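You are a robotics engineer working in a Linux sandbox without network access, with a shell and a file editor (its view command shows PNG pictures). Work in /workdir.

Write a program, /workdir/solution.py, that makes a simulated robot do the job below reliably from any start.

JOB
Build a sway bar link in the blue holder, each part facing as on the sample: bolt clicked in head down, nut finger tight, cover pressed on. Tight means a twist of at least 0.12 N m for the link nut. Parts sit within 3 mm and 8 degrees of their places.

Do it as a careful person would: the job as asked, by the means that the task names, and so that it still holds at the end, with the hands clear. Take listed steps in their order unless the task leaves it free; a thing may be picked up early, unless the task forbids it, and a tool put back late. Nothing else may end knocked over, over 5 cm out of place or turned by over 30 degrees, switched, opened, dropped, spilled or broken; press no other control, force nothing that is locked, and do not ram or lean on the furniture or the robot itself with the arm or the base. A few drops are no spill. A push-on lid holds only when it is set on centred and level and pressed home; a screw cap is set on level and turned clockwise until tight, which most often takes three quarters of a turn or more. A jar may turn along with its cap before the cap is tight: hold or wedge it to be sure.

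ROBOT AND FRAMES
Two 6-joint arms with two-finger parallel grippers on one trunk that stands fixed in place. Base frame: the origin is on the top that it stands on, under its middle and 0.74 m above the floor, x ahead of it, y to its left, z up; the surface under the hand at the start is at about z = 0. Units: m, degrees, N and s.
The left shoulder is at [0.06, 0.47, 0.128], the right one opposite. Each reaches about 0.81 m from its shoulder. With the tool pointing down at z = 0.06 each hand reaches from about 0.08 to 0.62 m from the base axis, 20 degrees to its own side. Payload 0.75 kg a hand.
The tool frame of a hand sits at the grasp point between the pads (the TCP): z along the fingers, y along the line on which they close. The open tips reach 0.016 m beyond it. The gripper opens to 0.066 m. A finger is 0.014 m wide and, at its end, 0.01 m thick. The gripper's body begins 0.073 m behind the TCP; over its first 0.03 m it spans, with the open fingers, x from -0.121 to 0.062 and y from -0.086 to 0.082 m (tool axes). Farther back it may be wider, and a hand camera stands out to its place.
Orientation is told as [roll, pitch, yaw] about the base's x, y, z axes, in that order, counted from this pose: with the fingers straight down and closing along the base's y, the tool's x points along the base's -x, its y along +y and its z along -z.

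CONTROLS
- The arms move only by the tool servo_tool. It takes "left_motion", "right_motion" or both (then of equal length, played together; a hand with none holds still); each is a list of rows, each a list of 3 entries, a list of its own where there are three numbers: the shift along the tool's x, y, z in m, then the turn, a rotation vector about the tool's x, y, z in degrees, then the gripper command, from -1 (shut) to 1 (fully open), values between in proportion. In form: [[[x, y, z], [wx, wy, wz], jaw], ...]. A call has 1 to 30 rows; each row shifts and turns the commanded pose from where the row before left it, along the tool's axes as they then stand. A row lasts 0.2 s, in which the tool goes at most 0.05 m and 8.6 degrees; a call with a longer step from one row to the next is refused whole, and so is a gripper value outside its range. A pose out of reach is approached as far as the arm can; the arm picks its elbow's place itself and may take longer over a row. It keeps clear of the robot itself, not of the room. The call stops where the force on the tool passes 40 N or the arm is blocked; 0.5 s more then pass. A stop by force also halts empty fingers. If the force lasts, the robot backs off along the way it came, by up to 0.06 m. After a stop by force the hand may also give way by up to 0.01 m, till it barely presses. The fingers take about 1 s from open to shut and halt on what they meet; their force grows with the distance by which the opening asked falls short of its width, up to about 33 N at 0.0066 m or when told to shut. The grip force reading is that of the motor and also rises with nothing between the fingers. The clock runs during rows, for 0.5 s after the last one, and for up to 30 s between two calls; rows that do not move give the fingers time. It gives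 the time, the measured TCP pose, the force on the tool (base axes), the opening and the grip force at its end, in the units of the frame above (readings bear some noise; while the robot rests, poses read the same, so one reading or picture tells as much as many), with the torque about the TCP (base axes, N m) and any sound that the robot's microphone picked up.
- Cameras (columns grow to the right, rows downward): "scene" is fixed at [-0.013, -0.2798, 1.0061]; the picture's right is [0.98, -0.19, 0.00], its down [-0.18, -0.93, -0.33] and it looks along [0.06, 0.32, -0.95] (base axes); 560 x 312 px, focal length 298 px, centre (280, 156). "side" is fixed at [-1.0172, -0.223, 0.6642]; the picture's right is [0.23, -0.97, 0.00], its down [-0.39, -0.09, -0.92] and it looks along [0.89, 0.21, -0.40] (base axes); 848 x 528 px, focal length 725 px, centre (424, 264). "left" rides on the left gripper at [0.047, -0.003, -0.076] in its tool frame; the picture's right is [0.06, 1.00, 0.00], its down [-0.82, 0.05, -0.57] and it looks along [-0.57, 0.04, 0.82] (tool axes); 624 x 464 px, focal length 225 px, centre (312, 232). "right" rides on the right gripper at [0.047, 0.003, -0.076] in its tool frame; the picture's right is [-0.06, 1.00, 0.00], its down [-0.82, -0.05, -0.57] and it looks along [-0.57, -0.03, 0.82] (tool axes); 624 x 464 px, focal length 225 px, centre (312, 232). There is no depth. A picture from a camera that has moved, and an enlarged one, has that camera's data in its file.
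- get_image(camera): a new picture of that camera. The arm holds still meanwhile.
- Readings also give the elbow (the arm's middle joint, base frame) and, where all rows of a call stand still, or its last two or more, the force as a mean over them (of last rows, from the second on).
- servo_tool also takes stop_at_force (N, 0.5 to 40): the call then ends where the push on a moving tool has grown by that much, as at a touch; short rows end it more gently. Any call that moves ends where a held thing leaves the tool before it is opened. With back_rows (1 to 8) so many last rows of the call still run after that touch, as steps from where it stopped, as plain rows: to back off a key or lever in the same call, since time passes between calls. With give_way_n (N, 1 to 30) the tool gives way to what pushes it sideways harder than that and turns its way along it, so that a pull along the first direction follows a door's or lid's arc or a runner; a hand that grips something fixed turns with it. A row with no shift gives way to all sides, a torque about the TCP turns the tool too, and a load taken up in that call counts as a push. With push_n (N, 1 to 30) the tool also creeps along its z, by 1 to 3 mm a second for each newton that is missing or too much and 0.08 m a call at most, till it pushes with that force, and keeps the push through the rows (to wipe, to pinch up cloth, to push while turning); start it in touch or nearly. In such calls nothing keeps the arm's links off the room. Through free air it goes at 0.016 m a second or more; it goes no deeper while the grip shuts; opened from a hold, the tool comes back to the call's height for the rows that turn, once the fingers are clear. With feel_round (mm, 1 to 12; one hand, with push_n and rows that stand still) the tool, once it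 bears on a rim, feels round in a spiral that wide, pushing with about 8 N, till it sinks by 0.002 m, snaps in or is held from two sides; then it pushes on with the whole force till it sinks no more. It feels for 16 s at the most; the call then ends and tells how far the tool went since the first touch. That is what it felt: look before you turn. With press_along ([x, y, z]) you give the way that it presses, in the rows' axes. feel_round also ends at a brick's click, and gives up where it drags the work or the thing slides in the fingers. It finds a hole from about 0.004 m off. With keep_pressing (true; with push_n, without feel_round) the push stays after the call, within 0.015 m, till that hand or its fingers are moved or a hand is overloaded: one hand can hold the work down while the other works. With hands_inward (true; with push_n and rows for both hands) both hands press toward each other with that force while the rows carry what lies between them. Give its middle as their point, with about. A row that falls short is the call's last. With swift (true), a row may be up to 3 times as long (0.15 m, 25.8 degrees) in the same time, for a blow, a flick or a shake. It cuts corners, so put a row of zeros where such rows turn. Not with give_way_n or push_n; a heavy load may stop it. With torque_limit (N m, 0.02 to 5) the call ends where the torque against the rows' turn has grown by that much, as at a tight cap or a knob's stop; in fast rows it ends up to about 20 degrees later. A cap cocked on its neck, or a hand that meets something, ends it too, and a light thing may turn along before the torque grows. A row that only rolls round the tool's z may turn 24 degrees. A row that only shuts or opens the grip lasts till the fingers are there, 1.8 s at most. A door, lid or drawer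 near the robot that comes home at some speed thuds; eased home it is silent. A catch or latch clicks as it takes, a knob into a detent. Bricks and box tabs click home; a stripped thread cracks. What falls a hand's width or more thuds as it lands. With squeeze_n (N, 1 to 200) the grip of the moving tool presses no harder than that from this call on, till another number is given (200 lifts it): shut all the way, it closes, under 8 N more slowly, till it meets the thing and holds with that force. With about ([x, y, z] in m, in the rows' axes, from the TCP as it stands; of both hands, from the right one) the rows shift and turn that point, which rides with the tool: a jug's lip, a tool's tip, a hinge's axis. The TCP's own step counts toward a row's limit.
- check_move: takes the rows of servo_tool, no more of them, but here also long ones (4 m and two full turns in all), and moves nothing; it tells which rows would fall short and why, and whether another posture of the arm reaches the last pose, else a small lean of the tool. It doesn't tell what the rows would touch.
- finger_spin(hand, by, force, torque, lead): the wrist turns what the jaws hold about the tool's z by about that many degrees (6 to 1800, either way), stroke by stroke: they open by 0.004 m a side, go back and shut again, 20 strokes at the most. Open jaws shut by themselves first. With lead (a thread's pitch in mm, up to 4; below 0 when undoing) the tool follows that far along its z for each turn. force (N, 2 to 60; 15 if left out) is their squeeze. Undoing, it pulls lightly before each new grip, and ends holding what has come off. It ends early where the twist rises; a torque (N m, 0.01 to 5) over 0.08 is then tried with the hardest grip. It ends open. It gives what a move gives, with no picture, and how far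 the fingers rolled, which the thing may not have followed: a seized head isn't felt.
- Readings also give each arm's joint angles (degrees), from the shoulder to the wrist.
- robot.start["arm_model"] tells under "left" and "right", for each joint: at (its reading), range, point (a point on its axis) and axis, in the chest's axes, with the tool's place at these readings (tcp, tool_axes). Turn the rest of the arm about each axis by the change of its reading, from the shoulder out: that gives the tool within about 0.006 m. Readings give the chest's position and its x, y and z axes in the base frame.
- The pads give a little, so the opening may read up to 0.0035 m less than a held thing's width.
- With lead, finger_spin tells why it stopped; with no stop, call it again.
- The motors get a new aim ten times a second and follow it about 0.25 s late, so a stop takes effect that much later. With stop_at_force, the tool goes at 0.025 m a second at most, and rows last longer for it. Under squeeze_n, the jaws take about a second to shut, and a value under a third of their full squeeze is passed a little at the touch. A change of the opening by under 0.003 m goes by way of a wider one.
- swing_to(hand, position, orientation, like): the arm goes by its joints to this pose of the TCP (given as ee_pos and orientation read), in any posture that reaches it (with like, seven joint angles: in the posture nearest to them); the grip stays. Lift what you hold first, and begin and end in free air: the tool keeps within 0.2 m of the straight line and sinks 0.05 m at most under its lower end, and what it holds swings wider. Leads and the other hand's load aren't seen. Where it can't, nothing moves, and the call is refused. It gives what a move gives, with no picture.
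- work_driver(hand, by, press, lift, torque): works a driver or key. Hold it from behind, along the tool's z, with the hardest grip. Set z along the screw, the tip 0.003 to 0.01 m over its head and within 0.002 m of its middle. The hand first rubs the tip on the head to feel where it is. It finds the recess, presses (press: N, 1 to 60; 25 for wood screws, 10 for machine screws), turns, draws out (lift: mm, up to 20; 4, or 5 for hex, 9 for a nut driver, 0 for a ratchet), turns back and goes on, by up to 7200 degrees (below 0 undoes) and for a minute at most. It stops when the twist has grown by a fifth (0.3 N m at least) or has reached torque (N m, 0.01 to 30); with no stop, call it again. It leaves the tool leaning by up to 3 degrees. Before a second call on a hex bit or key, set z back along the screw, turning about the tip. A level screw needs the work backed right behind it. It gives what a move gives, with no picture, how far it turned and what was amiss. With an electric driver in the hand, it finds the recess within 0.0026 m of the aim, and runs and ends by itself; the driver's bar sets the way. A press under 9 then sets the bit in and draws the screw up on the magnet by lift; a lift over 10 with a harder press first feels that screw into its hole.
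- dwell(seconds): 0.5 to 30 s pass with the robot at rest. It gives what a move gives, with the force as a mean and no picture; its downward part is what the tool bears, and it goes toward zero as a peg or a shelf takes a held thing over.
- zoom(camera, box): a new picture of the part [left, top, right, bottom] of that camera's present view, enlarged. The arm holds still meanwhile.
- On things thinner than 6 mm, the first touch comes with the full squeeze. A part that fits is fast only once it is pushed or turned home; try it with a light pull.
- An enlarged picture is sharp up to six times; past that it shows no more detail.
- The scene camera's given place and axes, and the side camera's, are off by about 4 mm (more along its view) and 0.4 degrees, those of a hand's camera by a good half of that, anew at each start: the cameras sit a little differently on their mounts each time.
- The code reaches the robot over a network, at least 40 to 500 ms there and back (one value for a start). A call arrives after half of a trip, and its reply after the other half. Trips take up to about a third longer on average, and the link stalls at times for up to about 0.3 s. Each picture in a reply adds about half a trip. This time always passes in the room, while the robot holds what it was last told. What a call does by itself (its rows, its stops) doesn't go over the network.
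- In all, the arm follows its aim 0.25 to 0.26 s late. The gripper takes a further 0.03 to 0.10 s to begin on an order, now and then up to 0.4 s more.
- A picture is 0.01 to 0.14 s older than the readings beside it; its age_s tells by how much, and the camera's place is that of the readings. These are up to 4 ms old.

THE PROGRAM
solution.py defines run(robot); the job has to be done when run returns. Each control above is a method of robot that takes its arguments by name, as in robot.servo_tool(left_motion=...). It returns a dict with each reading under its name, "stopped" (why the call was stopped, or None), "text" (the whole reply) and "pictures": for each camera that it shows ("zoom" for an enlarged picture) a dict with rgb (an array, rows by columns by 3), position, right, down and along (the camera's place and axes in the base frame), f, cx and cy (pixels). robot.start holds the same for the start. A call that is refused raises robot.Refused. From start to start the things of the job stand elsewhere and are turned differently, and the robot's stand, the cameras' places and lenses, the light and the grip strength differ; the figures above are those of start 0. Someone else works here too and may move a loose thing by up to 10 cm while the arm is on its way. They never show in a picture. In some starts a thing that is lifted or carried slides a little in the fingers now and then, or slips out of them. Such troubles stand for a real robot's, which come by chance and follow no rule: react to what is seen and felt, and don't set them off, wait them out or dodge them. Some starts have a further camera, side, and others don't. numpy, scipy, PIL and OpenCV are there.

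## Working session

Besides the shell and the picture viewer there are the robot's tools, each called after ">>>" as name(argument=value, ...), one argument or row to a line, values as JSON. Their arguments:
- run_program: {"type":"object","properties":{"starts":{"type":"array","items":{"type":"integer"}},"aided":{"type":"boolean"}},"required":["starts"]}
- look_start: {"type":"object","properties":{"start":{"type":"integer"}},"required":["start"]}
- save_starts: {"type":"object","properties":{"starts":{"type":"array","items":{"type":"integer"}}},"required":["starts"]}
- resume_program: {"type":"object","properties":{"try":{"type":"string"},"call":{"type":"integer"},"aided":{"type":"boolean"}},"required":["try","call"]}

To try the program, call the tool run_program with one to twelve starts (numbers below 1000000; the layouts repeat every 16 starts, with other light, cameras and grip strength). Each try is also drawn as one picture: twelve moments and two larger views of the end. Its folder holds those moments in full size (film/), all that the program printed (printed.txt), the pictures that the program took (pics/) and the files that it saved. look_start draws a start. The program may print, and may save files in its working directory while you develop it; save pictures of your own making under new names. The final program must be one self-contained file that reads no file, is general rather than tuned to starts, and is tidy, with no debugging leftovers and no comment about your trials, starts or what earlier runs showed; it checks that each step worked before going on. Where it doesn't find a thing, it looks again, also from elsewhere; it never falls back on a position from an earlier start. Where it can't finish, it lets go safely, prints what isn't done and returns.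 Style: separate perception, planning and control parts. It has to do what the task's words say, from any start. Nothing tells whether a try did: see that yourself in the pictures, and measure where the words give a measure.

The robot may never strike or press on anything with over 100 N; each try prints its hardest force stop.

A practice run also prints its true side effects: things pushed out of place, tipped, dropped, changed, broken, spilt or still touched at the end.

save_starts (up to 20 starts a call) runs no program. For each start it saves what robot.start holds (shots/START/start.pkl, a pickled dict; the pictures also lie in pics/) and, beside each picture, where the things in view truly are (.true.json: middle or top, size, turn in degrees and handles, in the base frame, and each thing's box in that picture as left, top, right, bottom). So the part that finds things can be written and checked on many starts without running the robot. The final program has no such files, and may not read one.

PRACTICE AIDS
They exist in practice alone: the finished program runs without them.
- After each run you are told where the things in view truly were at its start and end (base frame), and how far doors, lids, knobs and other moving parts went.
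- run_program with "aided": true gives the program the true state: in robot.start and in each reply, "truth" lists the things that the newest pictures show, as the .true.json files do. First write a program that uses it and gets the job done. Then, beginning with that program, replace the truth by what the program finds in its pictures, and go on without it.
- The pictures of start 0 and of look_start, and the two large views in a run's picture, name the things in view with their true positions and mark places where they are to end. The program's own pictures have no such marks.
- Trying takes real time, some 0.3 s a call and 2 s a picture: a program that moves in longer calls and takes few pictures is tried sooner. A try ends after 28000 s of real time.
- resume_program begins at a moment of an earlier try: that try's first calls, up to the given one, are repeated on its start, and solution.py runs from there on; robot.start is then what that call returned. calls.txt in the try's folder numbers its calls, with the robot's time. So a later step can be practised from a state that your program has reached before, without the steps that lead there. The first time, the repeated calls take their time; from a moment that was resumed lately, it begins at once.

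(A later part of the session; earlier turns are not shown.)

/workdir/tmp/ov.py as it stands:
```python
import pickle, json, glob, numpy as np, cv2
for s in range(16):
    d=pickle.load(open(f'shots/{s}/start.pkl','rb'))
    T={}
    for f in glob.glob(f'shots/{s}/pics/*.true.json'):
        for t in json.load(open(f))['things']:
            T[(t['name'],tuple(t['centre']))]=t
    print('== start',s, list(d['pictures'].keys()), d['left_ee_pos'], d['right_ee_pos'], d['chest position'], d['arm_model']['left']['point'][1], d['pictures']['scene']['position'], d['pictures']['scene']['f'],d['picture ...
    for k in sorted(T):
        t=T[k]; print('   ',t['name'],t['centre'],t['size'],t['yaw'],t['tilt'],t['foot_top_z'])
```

View /workdir/tmp/scenes0.png

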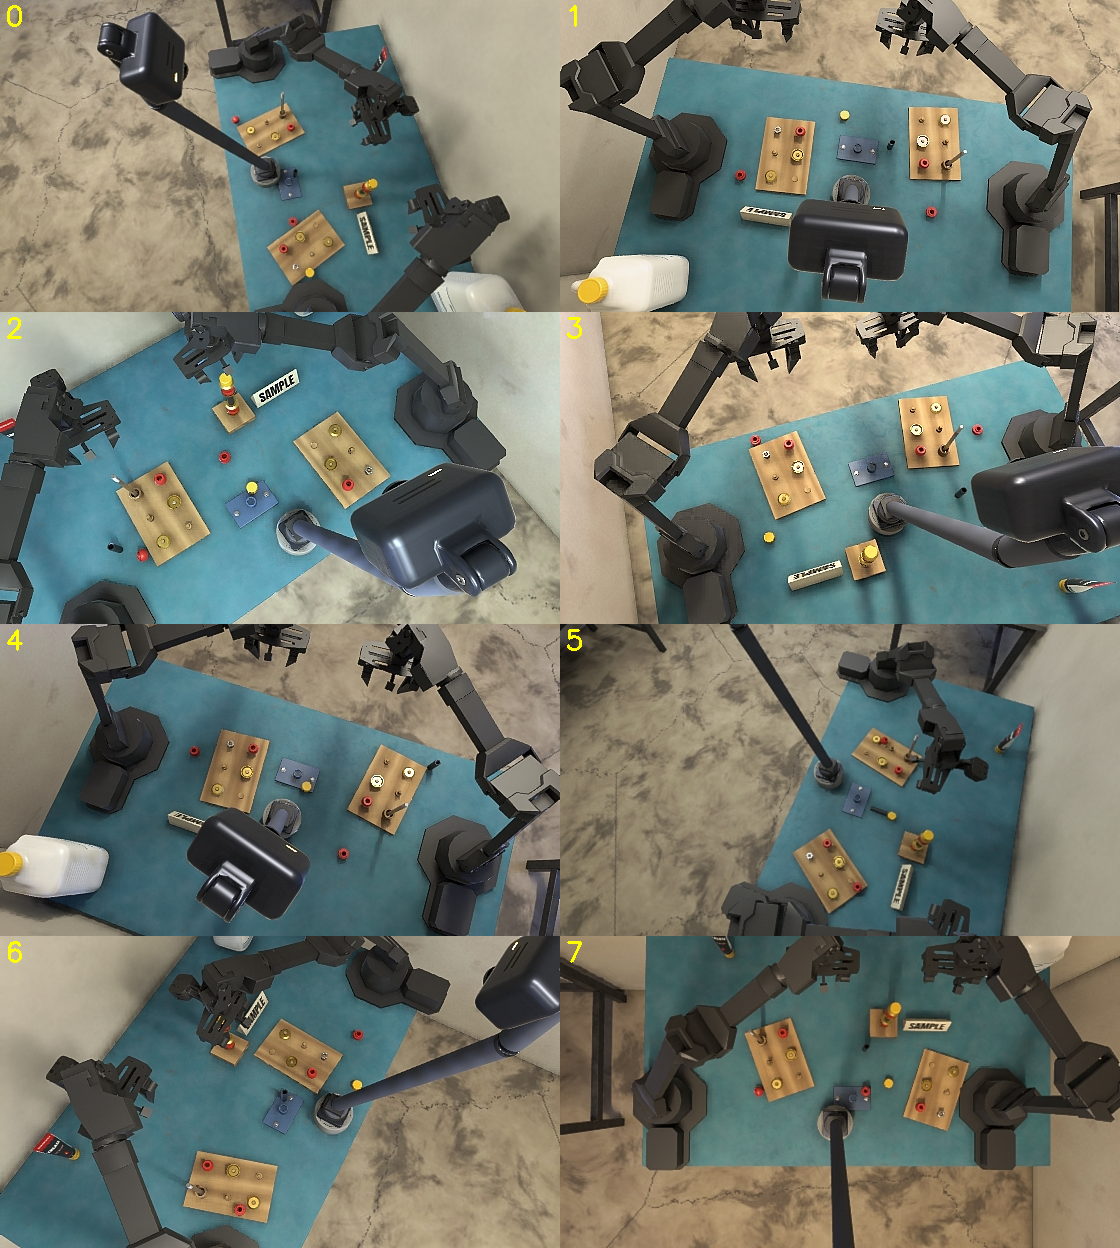

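View /workdir/tmp/scenes1.png

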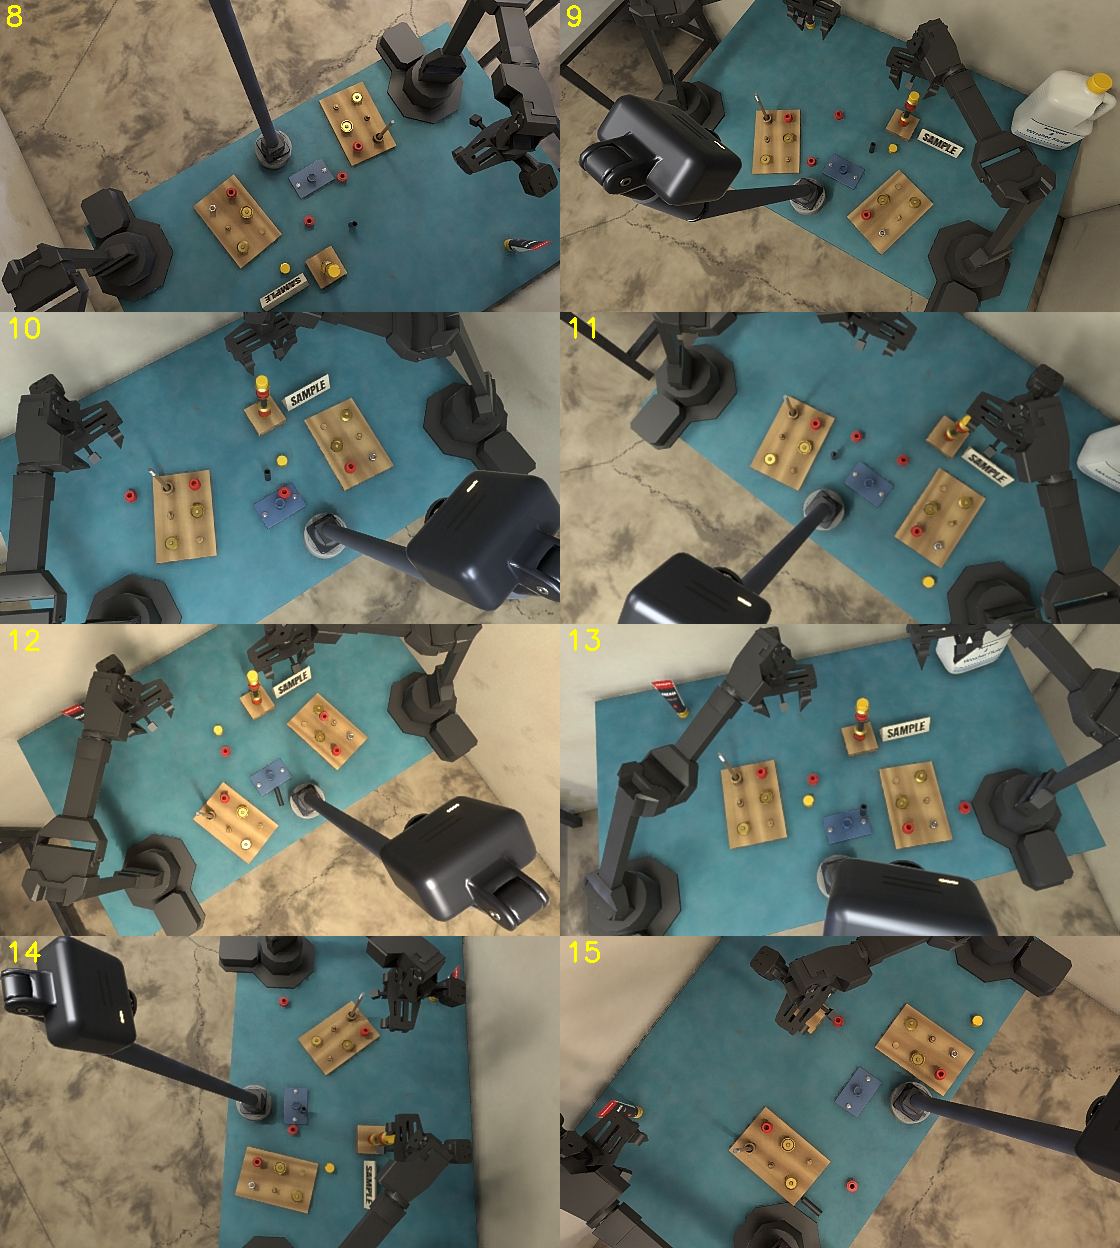

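```bash
cd /workdir; python3 tmp/ov.py | tail -n +148 | grep -v -e washer -e sample -e grease| cut -c1-200 | sed 's/\[0.027, 0.027, 0.02\]//'
```

```text
== start 9 ['scene', 'right', 'left', 'side'] [0.3747, 0.1873, 0.2187] [0.3319, -0.1245, 0.2195] [-0.0, -0.0001, 0.128] [0.06, 0.47, 0.0] [-0.1446 -0.1829  0.9477] 331.8 224.7
    black spacer [0.219, -0.094, 0.028] [0.015, 0.015, 0.055] -145.0 0 [0.0, 0.055]
    bolt board [0.108, 0.175, 0.017] [0.14, 0.21, 0.034] -60.0 0 [0.0, 0.034]
    link nut [0.01, -0.231, 0.023] [0.017, 0.02, 0.008] -109.0 0 [0.019, 0.027]
    long link bolt [0.149, 0.233, 0.091] [0.016, 0.018, 0.164] -60.0 0 [0.009, 0.173]
    red bushing [0.032, -0.17, 0.029]  -109.0 180 [0.019, 0.04]
    red bushing [0.098, 0.046, 0.01]  55.0 180 [0.0, 0.021]
    red bushing [0.181, 0.177, 0.029]  -60.0 180 [0.019, 0.04]
    red bushing [0.273, 0.05, 0.01]  171.0 0 [0.0, 0.021]
    yellow nut cover [0.254, -0.148, 0.009] [0.025, 0.025, 0.017] 23.0 0 [0.0, 0.017]
== start 10 ['scene', 'right', 'left', 'side'] [0.3419, 0.3198, 0.2432] [0.3506, -0.0539, 0.2397] [-0.0, 0.0, 0.1281] [0.06, 0.47, 0.0] [-0.0838  0.1657  1.0162] 428.6 224.7
    black spacer [0.194, 0.039, 0.028] [0.015, 0.015, 0.055] 16.0 0 [0.0, 0.055]
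    bolt board [0.219, 0.258, 0.017] [0.14, 0.21, 0.034] -114.0 0 [0.0, 0.034]
    link nut [0.1, -0.205, 0.023] [0.017, 0.02, 0.008] -95.0 0 [0.019, 0.027]
    long link bolt [0.291, 0.259, 0.091] [0.016, 0.018, 0.164] -114.0 0 [0.009, 0.173]
    red bushing [0.105, -0.14, 0.029]  -95.0 180 [0.019, 0.04]
    red bushing [0.137, 0.027, 0.018]  167.0 0 [0.008, 0.029]
    red bushing [0.264, 0.199, 0.029]  -114.0 180 [0.019, 0.04]
    red bushing [0.325, 0.345, 0.01]  83.0 180 [0.0, 0.021]
    yellow nut cover [0.211, -0.012, 0.009] [0.025, 0.025, 0.017] -140.0 0 [0.0, 0.017]
== start 11 ['scene', 'right', 'left', 'side'] [0.3309, 0.1265, 0.25] [0.3045, -0.1805, 0.2592] [-0.0, -0.0002, 0.1281] [0.06, 0.47, 0.0] [ 0.0155 -0.0347  1.0105] 395.4 224.7
    black spacer [0.122, 0.062, 0.028] [0.015, 0.015, 0.055] 163.0 0 [0.0, 0.055]
    link nut [0.098, -0.278, 0.023] [0.017, 0.02, 0.008] -87.0 0 [0.019, 0.027]
    long link bolt [0.146, 0.211, 0.091] [0.016, 0.018, 0.164] -79.0 0 [0.009, 0.173]
    nut board [0.161, -0.245, 0.013] [0.14, 0.21, 0.026] -87.0 0 [0.0, 0.026]
    red bushing [0.095, -0.213, 0.029]  -87.0 180 [0.019, 0.04]
    red bushing [0.158, 0.148, 0.029]  -79.0 180 [0.019, 0.04]
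    red bushing [0.199, 0.047, 0.01]  -39.0 0 [0.0, 0.021]
    red bushing [0.221, -0.084, 0.01]  170.0 0 [0.0, 0.021]
    yellow nut cover [0.014, -0.312, 0.009] [0.025, 0.025, 0.017] -126.0 0 [0.0, 0.017]
== start 12 ['scene', 'right', 'left', 'side'] [0.3516, 0.2272, 0.2196] [0.2739, -0.0955, 0.2695] [0.0, -0.0, 0.1281] [0.06, 0.47, 0.0] [-0.0343  0.1153  0.9529] 319.6 224.7
    black spacer [0.056, 0.061, 0.008] [0.015, 0.015, 0.055] 74.0 90 [-0.003, 0.019]
    link nut [0.093, -0.218, 0.023] [0.017, 0.02, 0.008] -76.0 0 [0.019, 0.027]
    long link bolt [0.113, 0.258, 0.091] [0.016, 0.018, 0.164] -70.0 0 [0.009, 0.173]
    nut board [0.149, -0.173, 0.013] [0.14, 0.21, 0.026] -76.0 0 [0.0, 0.026]
    red bushing [0.077, -0.154, 0.029]  -76.0 180 [0.019, 0.04]
    red bushing [0.135, 0.197, 0.029]  -70.0 180 [0.019, 0.04]
    red bushing [0.189, -0.185, 0.023]  -99.0 25 [0.008, 0.038]
    red bushing [0.258, 0.123, 0.01]  -98.0 0 [0.0, 0.021]
    yellow nut cover [0.329, 0.107, 0.009] [0.025, 0.025, 0.017] 10.0 0 [0.0, 0.017]
== start 13 ['scene', 'right', 'left', 'side'] [0.3528, 0.0361, 0.2179] [0.3145, -0.2762, 0.3334] [0.0, -0.0001, 0.1278] [0.06, 0.47, 0.0] [-0.117   0.0243  0.9578] 397.6 224.7
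    black spacer [0.14, -0.095, 0.036] [0.015, 0.015, 0.055] 139.0 0 [0.008, 0.063]
    bolt board [0.234, 0.165, 0.017] [0.14, 0.21, 0.034] -92.0 0 [0.0, 0.034]
    link nut [0.067, -0.253, 0.023] [0.017, 0.02, 0.008] -95.0 0 [0.019, 0.027]
    long link bolt [0.3, 0.193, 0.091] [0.016, 0.018, 0.164] -92.0 0 [0.009, 0.173]
    red bushing [0.072, -0.188, 0.029]  -95.0 180 [0.019, 0.04]
    red bushing [0.092, -0.344, 0.01]  -20.0 0 [0.0, 0.021]
    red bushing [0.256, 0.005, 0.01]  -126.0 0 [0.0, 0.021]
    red bushing [0.298, 0.128, 0.029]  -92.0 180 [0.019, 0.04]
    yellow nut cover [0.203, 0.028, 0.009] [0.025, 0.025, 0.017] 169.0 0 [0.0, 0.017]
== start 14 ['scene', 'right', 'left', 'side'] [0.302, 0.1854, 0.2733] [0.333, -0.1205, 0.2182] [0.0, -0.0001, 0.1281] [0.06, 0.47, 0.0] [ 0.0718 -0.1279  1.0005] 341.2 224.7
    black spacer [0.14, -0.015, 0.036] [0.015, 0.015, 0.055] 151.0 0 [0.008, 0.063]
    bolt board [0.245, 0.214, 0.017] [0.14, 0.21, 0.034] -51.0 0 [0.0, 0.034]
    link nut [0.005, -0.229, 0.023] [0.017, 0.02, 0.008] -101.0 0 [0.019, 0.027]
    long link bolt [0.277, 0.278, 0.091] [0.016, 0.018, 0.164] -51.0 0 [0.009, 0.173]
    nut board [0.074, -0.212, 0.013] [0.14, 0.21, 0.026] -101.0 0 [0.0, 0.026]
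    red bushing [0.018, -0.165, 0.029]  -101.0 180 [0.019, 0.04]
    red bushing [0.072, 0.319, 0.01]  166.0 0 [0.0, 0.021]
    red bushing [0.114, -0.071, 0.01]  -174.0 0 [0.0, 0.021]
    red bushing [0.317, 0.227, 0.029]  -51.0 180 [0.019, 0.04]
    yellow nut cover [0.222, -0.174, 0.009] [0.025, 0.025, 0.017] 76.0 0 [0.0, 0.017]
== start 15 ['scene', 'right', 'left', 'side'] [0.3815, 0.4042, 0.3052] [0.2897, -0.0143, 0.2176] [0.0001, 0.0001, 0.1279] [0.06, 0.47, 0.0] [0.0966 0.1584 1.0684] 427.4 224.7
    black spacer [0.05, 0.343, 0.008] [0.015, 0.015, 0.055] 85.0 90 [-0.003, 0.019]
    link nut [-0.02, -0.164, 0.023] [0.017, 0.02, 0.008] -91.0 0 [0.019, 0.027]
    long link bolt [0.253, 0.315, 0.091] [0.016, 0.018, 0.164] -94.0 0 [0.009, 0.173]
    nut board [0.046, -0.134, 0.013] [0.14, 0.21, 0.026] -91.0 0 [0.0, 0.026]
    red bushing [-0.019, -0.099, 0.029]  -91.0 180 [0.019, 0.04]
    red bushing [0.0, 0.246, 0.01]  46.0 0 [0.0, 0.021]
    red bushing [0.248, 0.25, 0.029]  -94.0 180 [0.019, 0.04]
    red bushing [0.264, -0.066, 0.01]  -160.0 0 [0.0, 0.021]
    yellow nut cover [-0.02, -0.27, 0.009] [0.025, 0.025, 0.017] 90.0 0 [0.0, 0.017]
```

```bash
cd /workdir; cat > solution.py <<'E'
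import numpy as np
from PIL import Image
def proj(p,X):
    d=np.array(X)-p['position']
    return p['cx']+p['f']*d@p['right']/(d@p['along']), p['cy']+p['f']*d@p['down']/(d@p['along'])
def run(robot):
    s=robot.start
    print([k for k in s])
    print(s.get('truth'))
    print([m for m in dir(robot) if not m.startswith('__')])
    side=s['pictures']['side']
    for n,X,w in [('sampleT',(0.29,-0.14,0.14),40),('sampleB',(0.29,-0.14,0.05),40),('holder',(0.11,-0.06,0.02),45),('bb',(0.048,0.158,0.05),65),('nb',(0.07,-0.27,0.02),65)]:
        u,v=proj(side,X)
        r=robot.zoom(camera='side',box=[int(u-w*1.5),int(v-w),int(u+w*1.5),int(v+w)])
        z=r['pictures']['zoom']
        print(n,z['rgb'].shape,z['f'],z['cx'],z['cy'],r['text'])
    r=robot.zoom(camera='left',box=[0,60,230,200])
    r=robot.zoom(camera='right',box=[370,50,490,140])
    r=robot.zoom(camera='scene',box=[240,150,330,210])
    print(r['text'], [k for k in r])
E
```

```text
(no output)
```

>>> run_program(
  starts=[0],
  aided=true,
)

```text
start 0: the program ran to its end; ended at 4 s after 8 calls; force stops 0; side effects: none; picture: runs/002_start0/film.png
truly, at the start (base frame, m): dished washer middle [0.058, 0.124, 0.023], turned -73.0 degrees; red bushing middle [-0.071, 0.221, 0.014], turned -158.0 degrees; red bushing middle [0.008, -0.259, 0.029], turned -66.0 degrees; dished washer middle [0.153, -0.267, 0.018], turned -66.0 degrees; black spacer middle [0.097, -0.028, 0.036], turned 175.0 degrees; dished washer middle [0.068, -0.233, 0.023], turned -66.0 degrees; red bushing middle [0.056, -0.181, 0.01], turned 121.0 degrees; red bushing middle [0.12, 0.143, 0.029], turned -73.0 degrees; dished washer middle [-0.023, 0.167, 0.018], turned -73.0 degrees; long link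 bolt middle [0.101, 0.205, 0.091], turned -73.0 degrees; link nut middle [0.034, -0.319, 0.023], turned -66.0 degrees; yellow nut cover middle [0.074, -0.344, 0.018], turned -62.0 degrees; sample link middle [0.29, -0.14, 0.094], turned -90.0 degrees; sample sign middle [0.29, -0.265, 0.023], turned -90.0 degrees; bolt board middle [0.048, 0.158, 0.017], turned -73.0 degrees; washer fluid jug middle [0.49, -0.52, 0.135], turned -82.0 degrees
truly, at the end (base frame, m): dished washer middle [0.058, 0.124, 0.023], turned -73.0 degrees; red bushing middle [-0.071, 0.221, 0.014], turned -158.0 degrees; red bushing middle [0.008, -0.259, 0.029], turned -66.0 degrees; dished washer middle [0.153, -0.267, 0.018], turned -66.0 degrees; black spacer middle [0.097, -0.028, 0.036], turned 175.0 degrees; dished washer middle [0.068, -0.233, 0.023], turned -66.0 degrees; red bushing middle [0.056, -0.181, 0.01], turned 121.0 degrees; red bushing middle [0.12, 0.143, 0.029], turned -73.0 degrees; dished washer middle [-0.023, 0.167, 0.018], turned -73.0 degrees; long link bolt middle [0.101, 0.205, 0.091], turned -73.0 degrees; link nut middle [0.034, -0.319, 0.023], turned -66.0 degrees; yellow nut cover middle [0.074, -0.344, 0.018], turned -62.0 degrees; sample link middle [0.29, -0.14, 0.094], turned -90.0 degrees; sample sign middle [0.29, -0.265, 0.023], turned -90.0 degrees; bolt board middle [0.048, 0.158, 0.017], turned -73.0 degrees; washer fluid jug middle [0.49, -0.52, 0.135], turned -82.0 degrees
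ished washer', 'centre': [0.153, -0.267, 0.018], 'size': [0.032, 0.032, 0.007], 'yaw': -66.0, 'tilt': 180, 'foot_top_z': [0.014, 0.021]}, {'name': 'black spacer', 'centre': [0.097, -0.028, 0.036], 'size': [0.015, 0.015, 0.055], 'yaw': 175.0, 'tilt': 0, 'foot_top_z': [0.008, 0.063]}, {'name': 'dished washer', 'centre': [0.068, -0.233, 0.023], 'size': [0.032, 0.032, 0.007], 'yaw': -66.0, 'tilt': 0, 'foot_top_z': [0.019, 0.026]}, {'name': 'red bushing', 'centre': [0.056, -0.181, 0.01], 'size': [0.027, 0.027, 0.02], 'yaw': 121.0, 'tilt': 0, 'foot_top_z': [0.0, 0.021]}, {'name': 'red bushing', 'centre': [0.12, 0.143, 0.029], 'size': [0.027, 0.027, 0.02], 'yaw': -73.0, 'tilt': 180, 'foot_top_z': [0.019, 0.04]}, {'name': 'dished washer', 'centre': [-0.023, 0.167, 0.018], 'size': [0.032, 0.032, 0.007], 'yaw': -73.0, 'tilt': 180, 'foot_top_z': [0.014, 0.021]}, {'name': 'long link bolt', 'centre': [0.101, 0.205, 0.091], 'size': [0.016, 0.018, 0.164], 'yaw': -73.0, 'tilt': 0, 'foot_top_z': [0.009, 0.173]}, {'name': 'link nut', 'centre': [0.034, -0.319, 0.023], 'size': [0.017, 0.02, 0.008], 'yaw': -66.0, 'tilt': 0, 'foot_top_z': [0.019, 0.027]}, {'name': 'yellow nut cover', 'centre': [0.074, -0.344, 0.018], 'size': [0.025, 0.025, 0.017], 'yaw': -62.0, 'tilt': 0, 'foot_top_z': [0.009, 0.026]}, {'name': 'sample link', 'centre': [0.29, -0.14, 0.094], 'size': [0.08, 0.08, 0.188], 'yaw': -90.0, 'tilt': 0, 'foot_top_z': [0.0, 0.188]}, {'name': 'sample sign', 'centre': [0.29, -0.265, 0.023], 'size': [0.13, 0.036, 0.045], 'yaw': -90.0, 'tilt': 0, 'foot_top_z': [0.0, 0.045]}, {'name': 'bolt board', 'centre': [0.048, 0.158, 0.017], 'size': [0.14, 0.21, 0.034], 'yaw': -73.0, 'tilt': 0, 'foot_top_z': [0.0, 0.034]}, {'name': 'washer fluid jug', 'centre': [0.49, -0.52, 0.135], 'size': [0.17, 0.118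, 0.27], 'yaw': -82.0, 'tilt': 0, 'foot_top_z': [0.0, 0.27], 'handles': [[0.5, -0.589, 0.171]]}]
['Refused', '_answer', '_n', 'start']
sampleT (528, 848, 3) 4787.2 -348.2 396.0 6.60 times; it has an f, cx and cy of its own
sampleB (528, 848, 3) 4787.2 -328.4 118.8 6.60 times; it has an f, cx and cy of its own
holder (528, 848, 3) 4255.3 80.8 -176.0 5.87 times; it has an f, cx and cy of its own
bb (528, 848, 3) 2946.0 702.2 12.2 4.06 times; it has an f, cx and cy of its own
nb (528, 848, 3) 2946.0 -301.0 -146.2 4.06 times; it has an f, cx and cy of its own
5.20 times; it has an f, cx and cy of its own ['stopped', 'text', '5.20 times; it has an f, cx and cy of its own', 'truth', 'pictures']
```

```bash
cd /workdir; ls -R runs/002_start0; cat runs/002_start0/calls.txt; cat runs/002_start0/pics/001*.json
```

```text
runs/002_start0:
calls.txt
film
film.png
pics
printed.txt
solution.py

runs/002_start0/film:
00_0s.png
01_0s.png
02_0s.png
03_0s.png
04_0s.png
05_0s.png
06_4s.png
07_4s.png
08_4s.png
09_4s.png
10_4s.png
11_4s.png

runs/002_start0/pics:
000_left.json
000_left.png
000_right.json
000_right.png
000_scene.json
000_scene.png
000_side.json
000_side.png
001_zoom.json
001_zoom.png
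002_zoom.json
002_zoom.png
003_zoom.json
003_zoom.png
004_zoom.json
004_zoom.png
005_zoom.json
005_zoom.png
006_zoom.json
006_zoom.png
007_zoom.json
007_zoom.png
008_zoom.json
008_zoom.png
1 0.2 s zoom
2 0.7 s zoom
3 1.2 s zoom
4 1.7 s zoom
5 2.2 s zoom
6 2.7 s zoom
7 3.2 s zoom
8 3.7 s zoom
{"position": [-1.0172, -0.223, 0.6642], "right": [0.2347, -0.9721, 0.0], "down": [-0.3905, -0.0943, -0.9158], "along": [0.8902, 0.2149, -0.4017], "f": 4787.2, "cx": -348.2, "cy": 396.0, "age_s": 0.016}
```

```bash
cd /workdir; python3 -c "
import cv2,numpy as np
a=[cv2.imread(f'runs/002_start0/pics/00{i}_zoom.png') for i in range(1,9)]
cv2.imwrite('tmp/a.png',np.hstack([np.vstack([a[0][:,224:624],a[1][:,224:624]]),np.vstack([a[3],a[4]])]))
"
```

```text
(no output)
```

View /workdir/tmp/a.png

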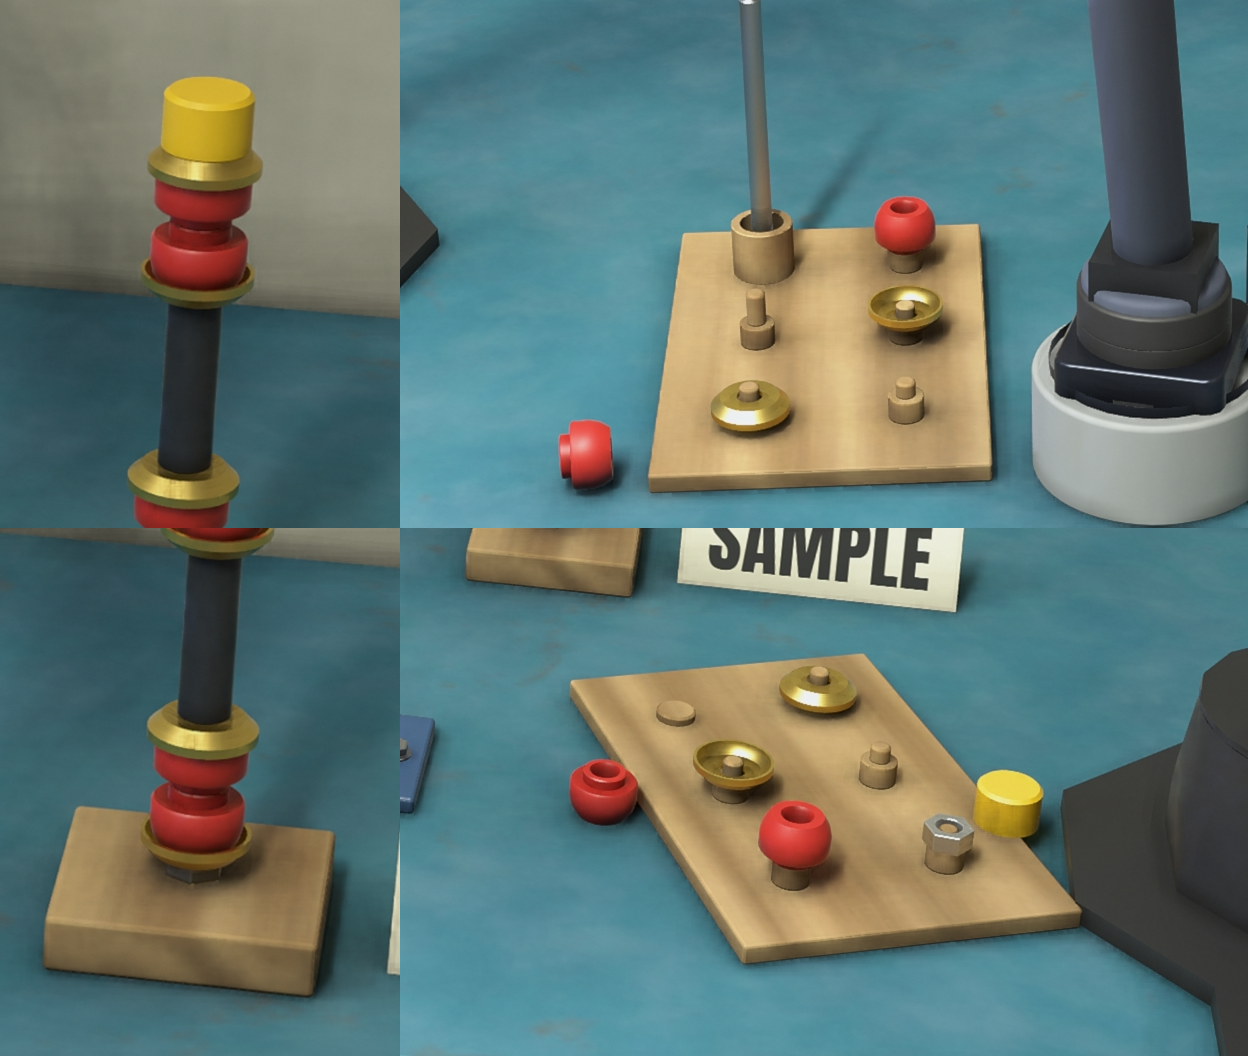

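View /workdir/runs/002_start0/pics/003_zoom.png

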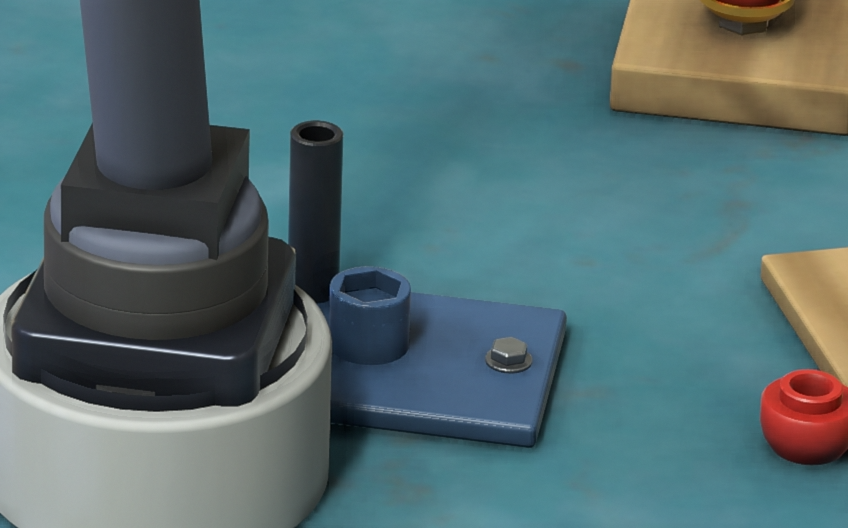

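View /workdir/runs/002_start0/film.png

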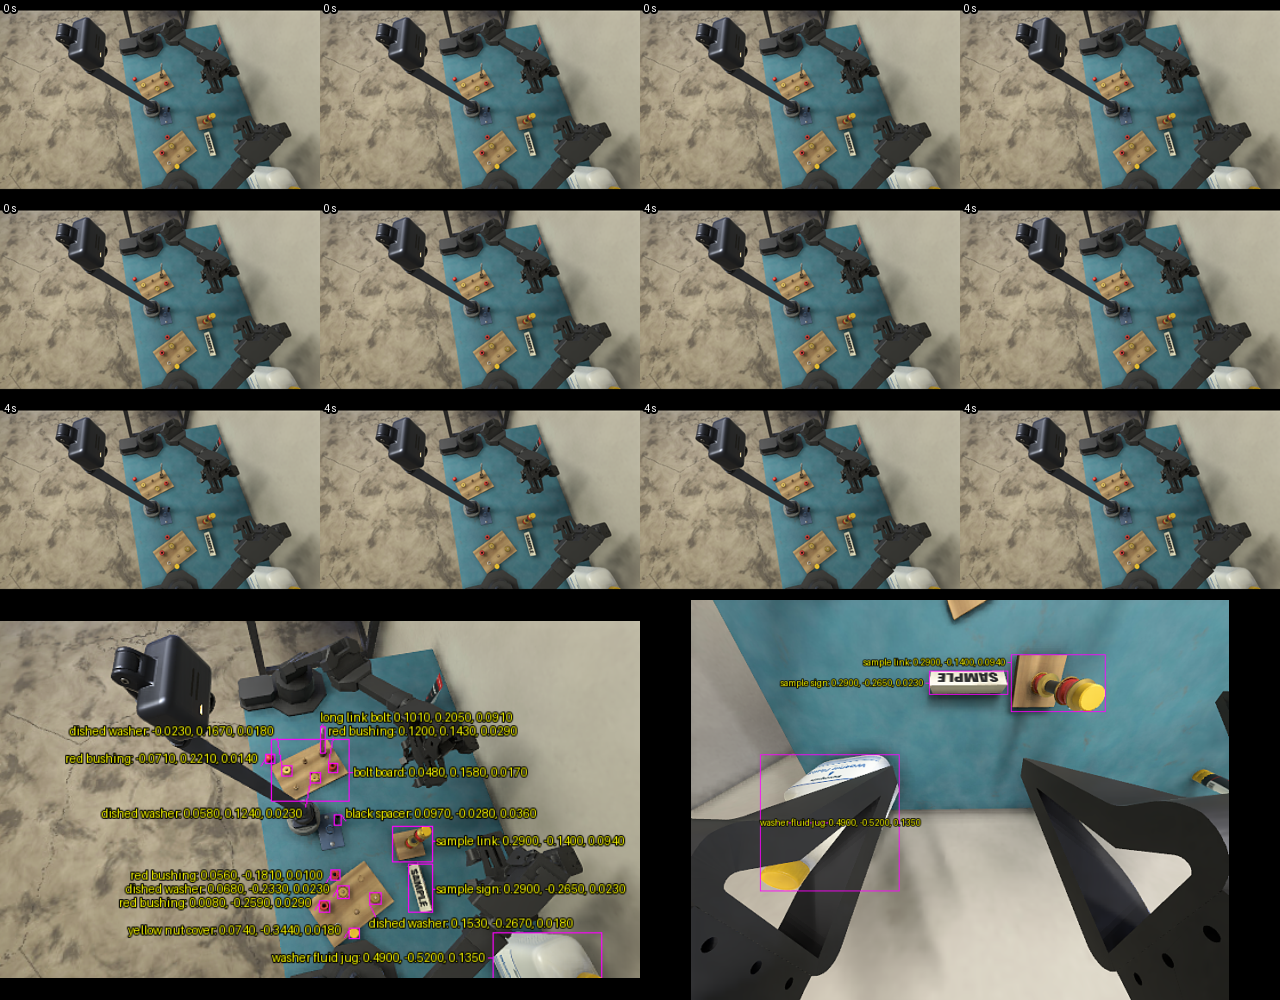

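```bash
cd /workdir; cat > solution.py <<'E'
import numpy as np, time, os, pickle
from scipy.spatial.transform import Rotation as Rot
R0=np.diag([-1.,1,-1])
def Rof(o): return Rot.from_euler('xyz',o,degrees=True).as_matrix()@R0
class A:
    def __init__(s,robot,h):
        s.r=robot;s.h=h;s.last=robot.start
        s.p=np.array(s.last[h+'_ee_pos']);s.R=Rof(s.last[h+'_orientation']);s.j=1
    def go(s,p,o=None,hold=0,**k):
        p=np.array(p,float);R=s.R if o is None else Rof(o)
        w=Rot.from_matrix(s.R.T@R).as_rotvec()
        n=int(max(1,np.ceil(np.linalg.norm(p-s.p)/0.03),np.ceil(np.degrees(np.linalg.norm(w))/8)))
        rows=[];Rc=s.R
        for i in range(n):
            rows.append([(Rc.T@(p-s.p)/n).tolist(),np.degrees(w/n).tolist(),s.j]);Rc=Rc@Rot.from_rotvec(w/n).as_matrix()
        rows+=[[[0,0,0],[0,0,0],s.j]]*hold
        t=time.time()
        r=s.r.servo_tool(**{s.h+'_motion':rows},**k)
        s.p=p;s.R=R;s.last=r
        print('go',p,o,'err',np.round((np.array(r[s.h+'_ee_pos'])-p)*1000,1),r[s.h+'_orientation'],r[s.h+'_force'],r[s.h+'_joint angles'],r['stopped'],list(r.get('pictures',{})),'t',r['clock'],round(time.time()-t,2))
        return r
def run(robot):
    print(os.getcwd(),os.listdir('.'))
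    a=A(robot,'left')
    r=a.go([0.29,0.1,0.27],[0,0,0]); print(r['text'])
    r=a.go([0.2,0.05,0.27],[0,0,-60])
    r=a.go([0.12,0.0,0.22],[0,0,-90]); print(r['text'])
    r=robot.get_image(camera='left');print(r['text'],[k for k in r])
    r=robot.zoom(camera='side',box=[300,50,620,250])
    r=robot.dwell(seconds=1);print(r['text'])
    for i in range(6): a.go(a.p+[0.001,0,0])
    for i in range(8): a.go(a.p-[0.001,0,0])
    for i in range(6): a.go(a.p+[0,0.001,0])
    for i in range(8): a.go(a.p-[0,0.001,0])
    for i in range(6): a.go(a.p+[0,0,0.001])
    for i in range(8): a.go(a.p-[0,0,0.001])
    r=a.go([0.12,0.0,0.12],[0,0,-90]); print(r['text'])
    r=robot.get_image(camera='left')
    r=robot.zoom(camera='side',box=[300,150,620,350])
    r=robot.zoom(camera='scene',box=[200,100,380,220])
E
```

```text
(no output)
```

>>> run_program(
  starts=[0],
)

```text
start 0: the program ran to its end; ended at 56 s after 52 calls; force stops 0; side effects: none; picture: runs/003_start0/film.png
truly, at the start (base frame, m): dished washer middle [0.058, 0.124, 0.023], turned -73.0 degrees; red bushing middle [-0.071, 0.221, 0.014], turned -158.0 degrees; red bushing middle [0.008, -0.259, 0.029], turned -66.0 degrees; dished washer middle [0.153, -0.267, 0.018], turned -66.0 degrees; black spacer middle [0.097, -0.028, 0.036], turned 175.0 degrees; dished washer middle [0.068, -0.233, 0.023], turned -66.0 degrees; red bushing middle [0.056, -0.181, 0.01], turned 121.0 degrees; red bushing middle [0.12, 0.143, 0.029], turned -73.0 degrees; dished washer middle [-0.023, 0.167, 0.018], turned -73.0 degrees; long link bolt middle [0.101, 0.205, 0.091], turned -73.0 degrees; link nut middle [0.034, -0.319, 0.023], turned -66.0 degrees; yellow nut cover middle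 [0.074, -0.344, 0.018], turned -62.0 degrees; sample link middle [0.29, -0.14, 0.094], turned -90.0 degrees; sample sign middle [0.29, -0.265, 0.023], turned -90.0 degrees; bolt board middle [0.048, 0.158, 0.017], turned -73.0 degrees; washer fluid jug middle [0.49, -0.52, 0.135], turned -82.0 degrees
truly, at the end (base frame, m): dished washer middle [0.058, 0.124, 0.023], turned -73.0 degrees; red bushing middle [-0.071, 0.221, 0.014], turned -158.0 degrees; red bushing middle [0.008, -0.259, 0.029], turned -66.0 degrees; dished washer middle [0.153, -0.267, 0.018], turned -66.0 degrees; black spacer middle [0.097, -0.028, 0.036], turned 175.0 degrees; dished washer middle [0.068, -0.233, 0.023], turned -66.0 degrees; red bushing middle [0.056, -0.181, 0.01], turned 121.0 degrees; red bushing middle [0.12, 0.143, 0.029], turned -73.0 degrees; dished washer middle [-0.023, 0.167, 0.018], turned -73.0 degrees; long link bolt middle [0.101, 0.205, 0.091], turned -73.0 degrees; link nut middle [0.034, -0.319, 0.023], turned -66.0 degrees; yellow nut cover middle [0.074, -0.344, 0.018], turned -62.0 degrees; bolt board middle [0.048, 0.158, 0.017], turned -73.0 degrees; sample link middle [0.29, -0.14, 0.094], turned -90.0 degrees; nut board middle [0.082, -0.265, 0.013], turned -66.0 degrees; sample sign middle [0.29, -0.265, 0.023], turned -90.0 degrees
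2.4 3.6] [0.4, -0.3, -90.0] [-2.6, 17.7, -9.0] [83.1, 23.9, 0.0, 56.6, -0.4, 99.1, -7.0] None [] t 42.1 0.95
go [ 0.118 -0.002  0.225] None err [0.  2.3 4.4] [0.4, -0.3, -90.0] [-1.8, 18.7, -8.8] [83.1, 24.0, 0.0, 56.2, -0.4, 99.4, -7.0] None [] t 43.1 0.93
go [ 0.118 -0.002  0.226] None err [-0.1  2.4  3.7] [0.4, -0.3, -90.0] [-1.0, 18.7, -8.1] [83.1, 24.0, 0.0, 56.1, -0.4, 99.6, -7.0] None [] t 44.2 0.96
go [ 0.118 -0.002  0.225] None err [0.2 1.5 4.7] [0.4, -0.4, -90.0] [-2.3, 19.1, -9.6] [83.1, 24.2, 0.0, 55.8, -0.4, 99.6, -7.0] None [] t 45.3 1.21
go [ 0.118 -0.002  0.224] None err [0.1 1.4 5.8] [0.4, -0.4, -90.0] [0.8, 4.2, 0.6] [83.1, 24.2, 0.0, 55.8, -0.4, 99.6, -7.0] None [] t 46.3 0.74
go [ 0.118 -0.002  0.223] None err [0.1 0.9 6.6] [0.4, -0.5, -90.0] [1.5, -3.1, 4.7] [83.1, 24.2, 0.0, 55.8, -0.4, 99.5, -7.0] None [] t 47.4 0.7
go [ 0.118 -0.002  0.222] None err [0.  1.  4.4] [0.4, -0.3, -90.0] [1.8, -6.7, 6.8] [83.1, 24.2, 0.0, 56.4, -0.4, 99.0, -7.0] None [] t 48.5 0.75
go [ 0.118 -0.002  0.221] None err [0.  1.  5.1] [0.4, -0.3, -90.0] [0.7, -5.6, 5.6] [83.1, 24.2, 0.0, 56.5, -0.4, 99.0, -7.0] None [] t 49.5 0.89
go [ 0.118 -0.002  0.22 ] None err [0.  0.7 5.1] [0.4, -0.4, -90.0] [1.8, -5.9, 7.0] [83.1, 24.2, 0.0, 56.7, -0.4, 98.8, -7.0] None [] t 50.5 1.6
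go [ 0.118 -0.002  0.219] None err [0.  0.5 4.7] [0.4, -0.4, -90.1] [1.9, -7.0, 6.3] [83.1, 24.2, 0.0, 56.9, -0.4, 98.5, -7.0] None [] t 51.5 1.2
go [ 0.118 -0.002  0.218] None err [-0.2  0.1  4.5] [0.4, -0.4, -90.1] [0.4, -7.8, 7.0] [83.1, 24.2, 0.0, 57.1, -0.4, 98.3, -7.0] None [] t 52.6 0.84
go [0.12 0.   0.12] [0, 0, -90] err [-1.1 -0.5  6.9] [0.4, -0.6, -90.0] [-0.4, -3.6, 4.5] [83.0, 24.0, 0.0, 75.8, -0.4, 79.6, -7.0] None [] t 54.2 1.02
clock: 54.2
left_ee_pos: [0.1189, -0.0005, 0.1269]
left_orientation: [0.4, -0.6, -90.0]
left_force: [-0.4, -3.6, 4.5]
left_wrist_torque: [0.25, 0.01, 0.07]
left_width: 0.0661
left_gripper_force: 0.0
left_joint angles: [83.0, 24.0, 0.0, 75.8, -0.4, 79.6, -7.0]
left_elbow: [0.0801, 0.2932, 0.3786]
right_ee_pos: [0.3057, -0.2867, 0.3425]
right_orientation: [-0.4, 0.3, 0.0]
right_force: [0.0, -0.6, -0.8]
right_wrist_torque: [0.05, -0.04, 0.0]
right_width: 0.0658
right_gripper_force: 0.0
right_joint angles: [36.9, -5.8, 0.0, 74.3, -0.2, 112.0, 36.7]
right_elbow: [0.0826, -0.4536, 0.4343]
left joints allow a turn about the tool's z of: [160.0, -180.0]
chest position: [-0.0002, -0.0001, 0.1279]
chest axes: [[1.0, 0.0, 0.0], [0.0, 1.0, 0.0], [0.0, 0.0, 1.0]]
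```

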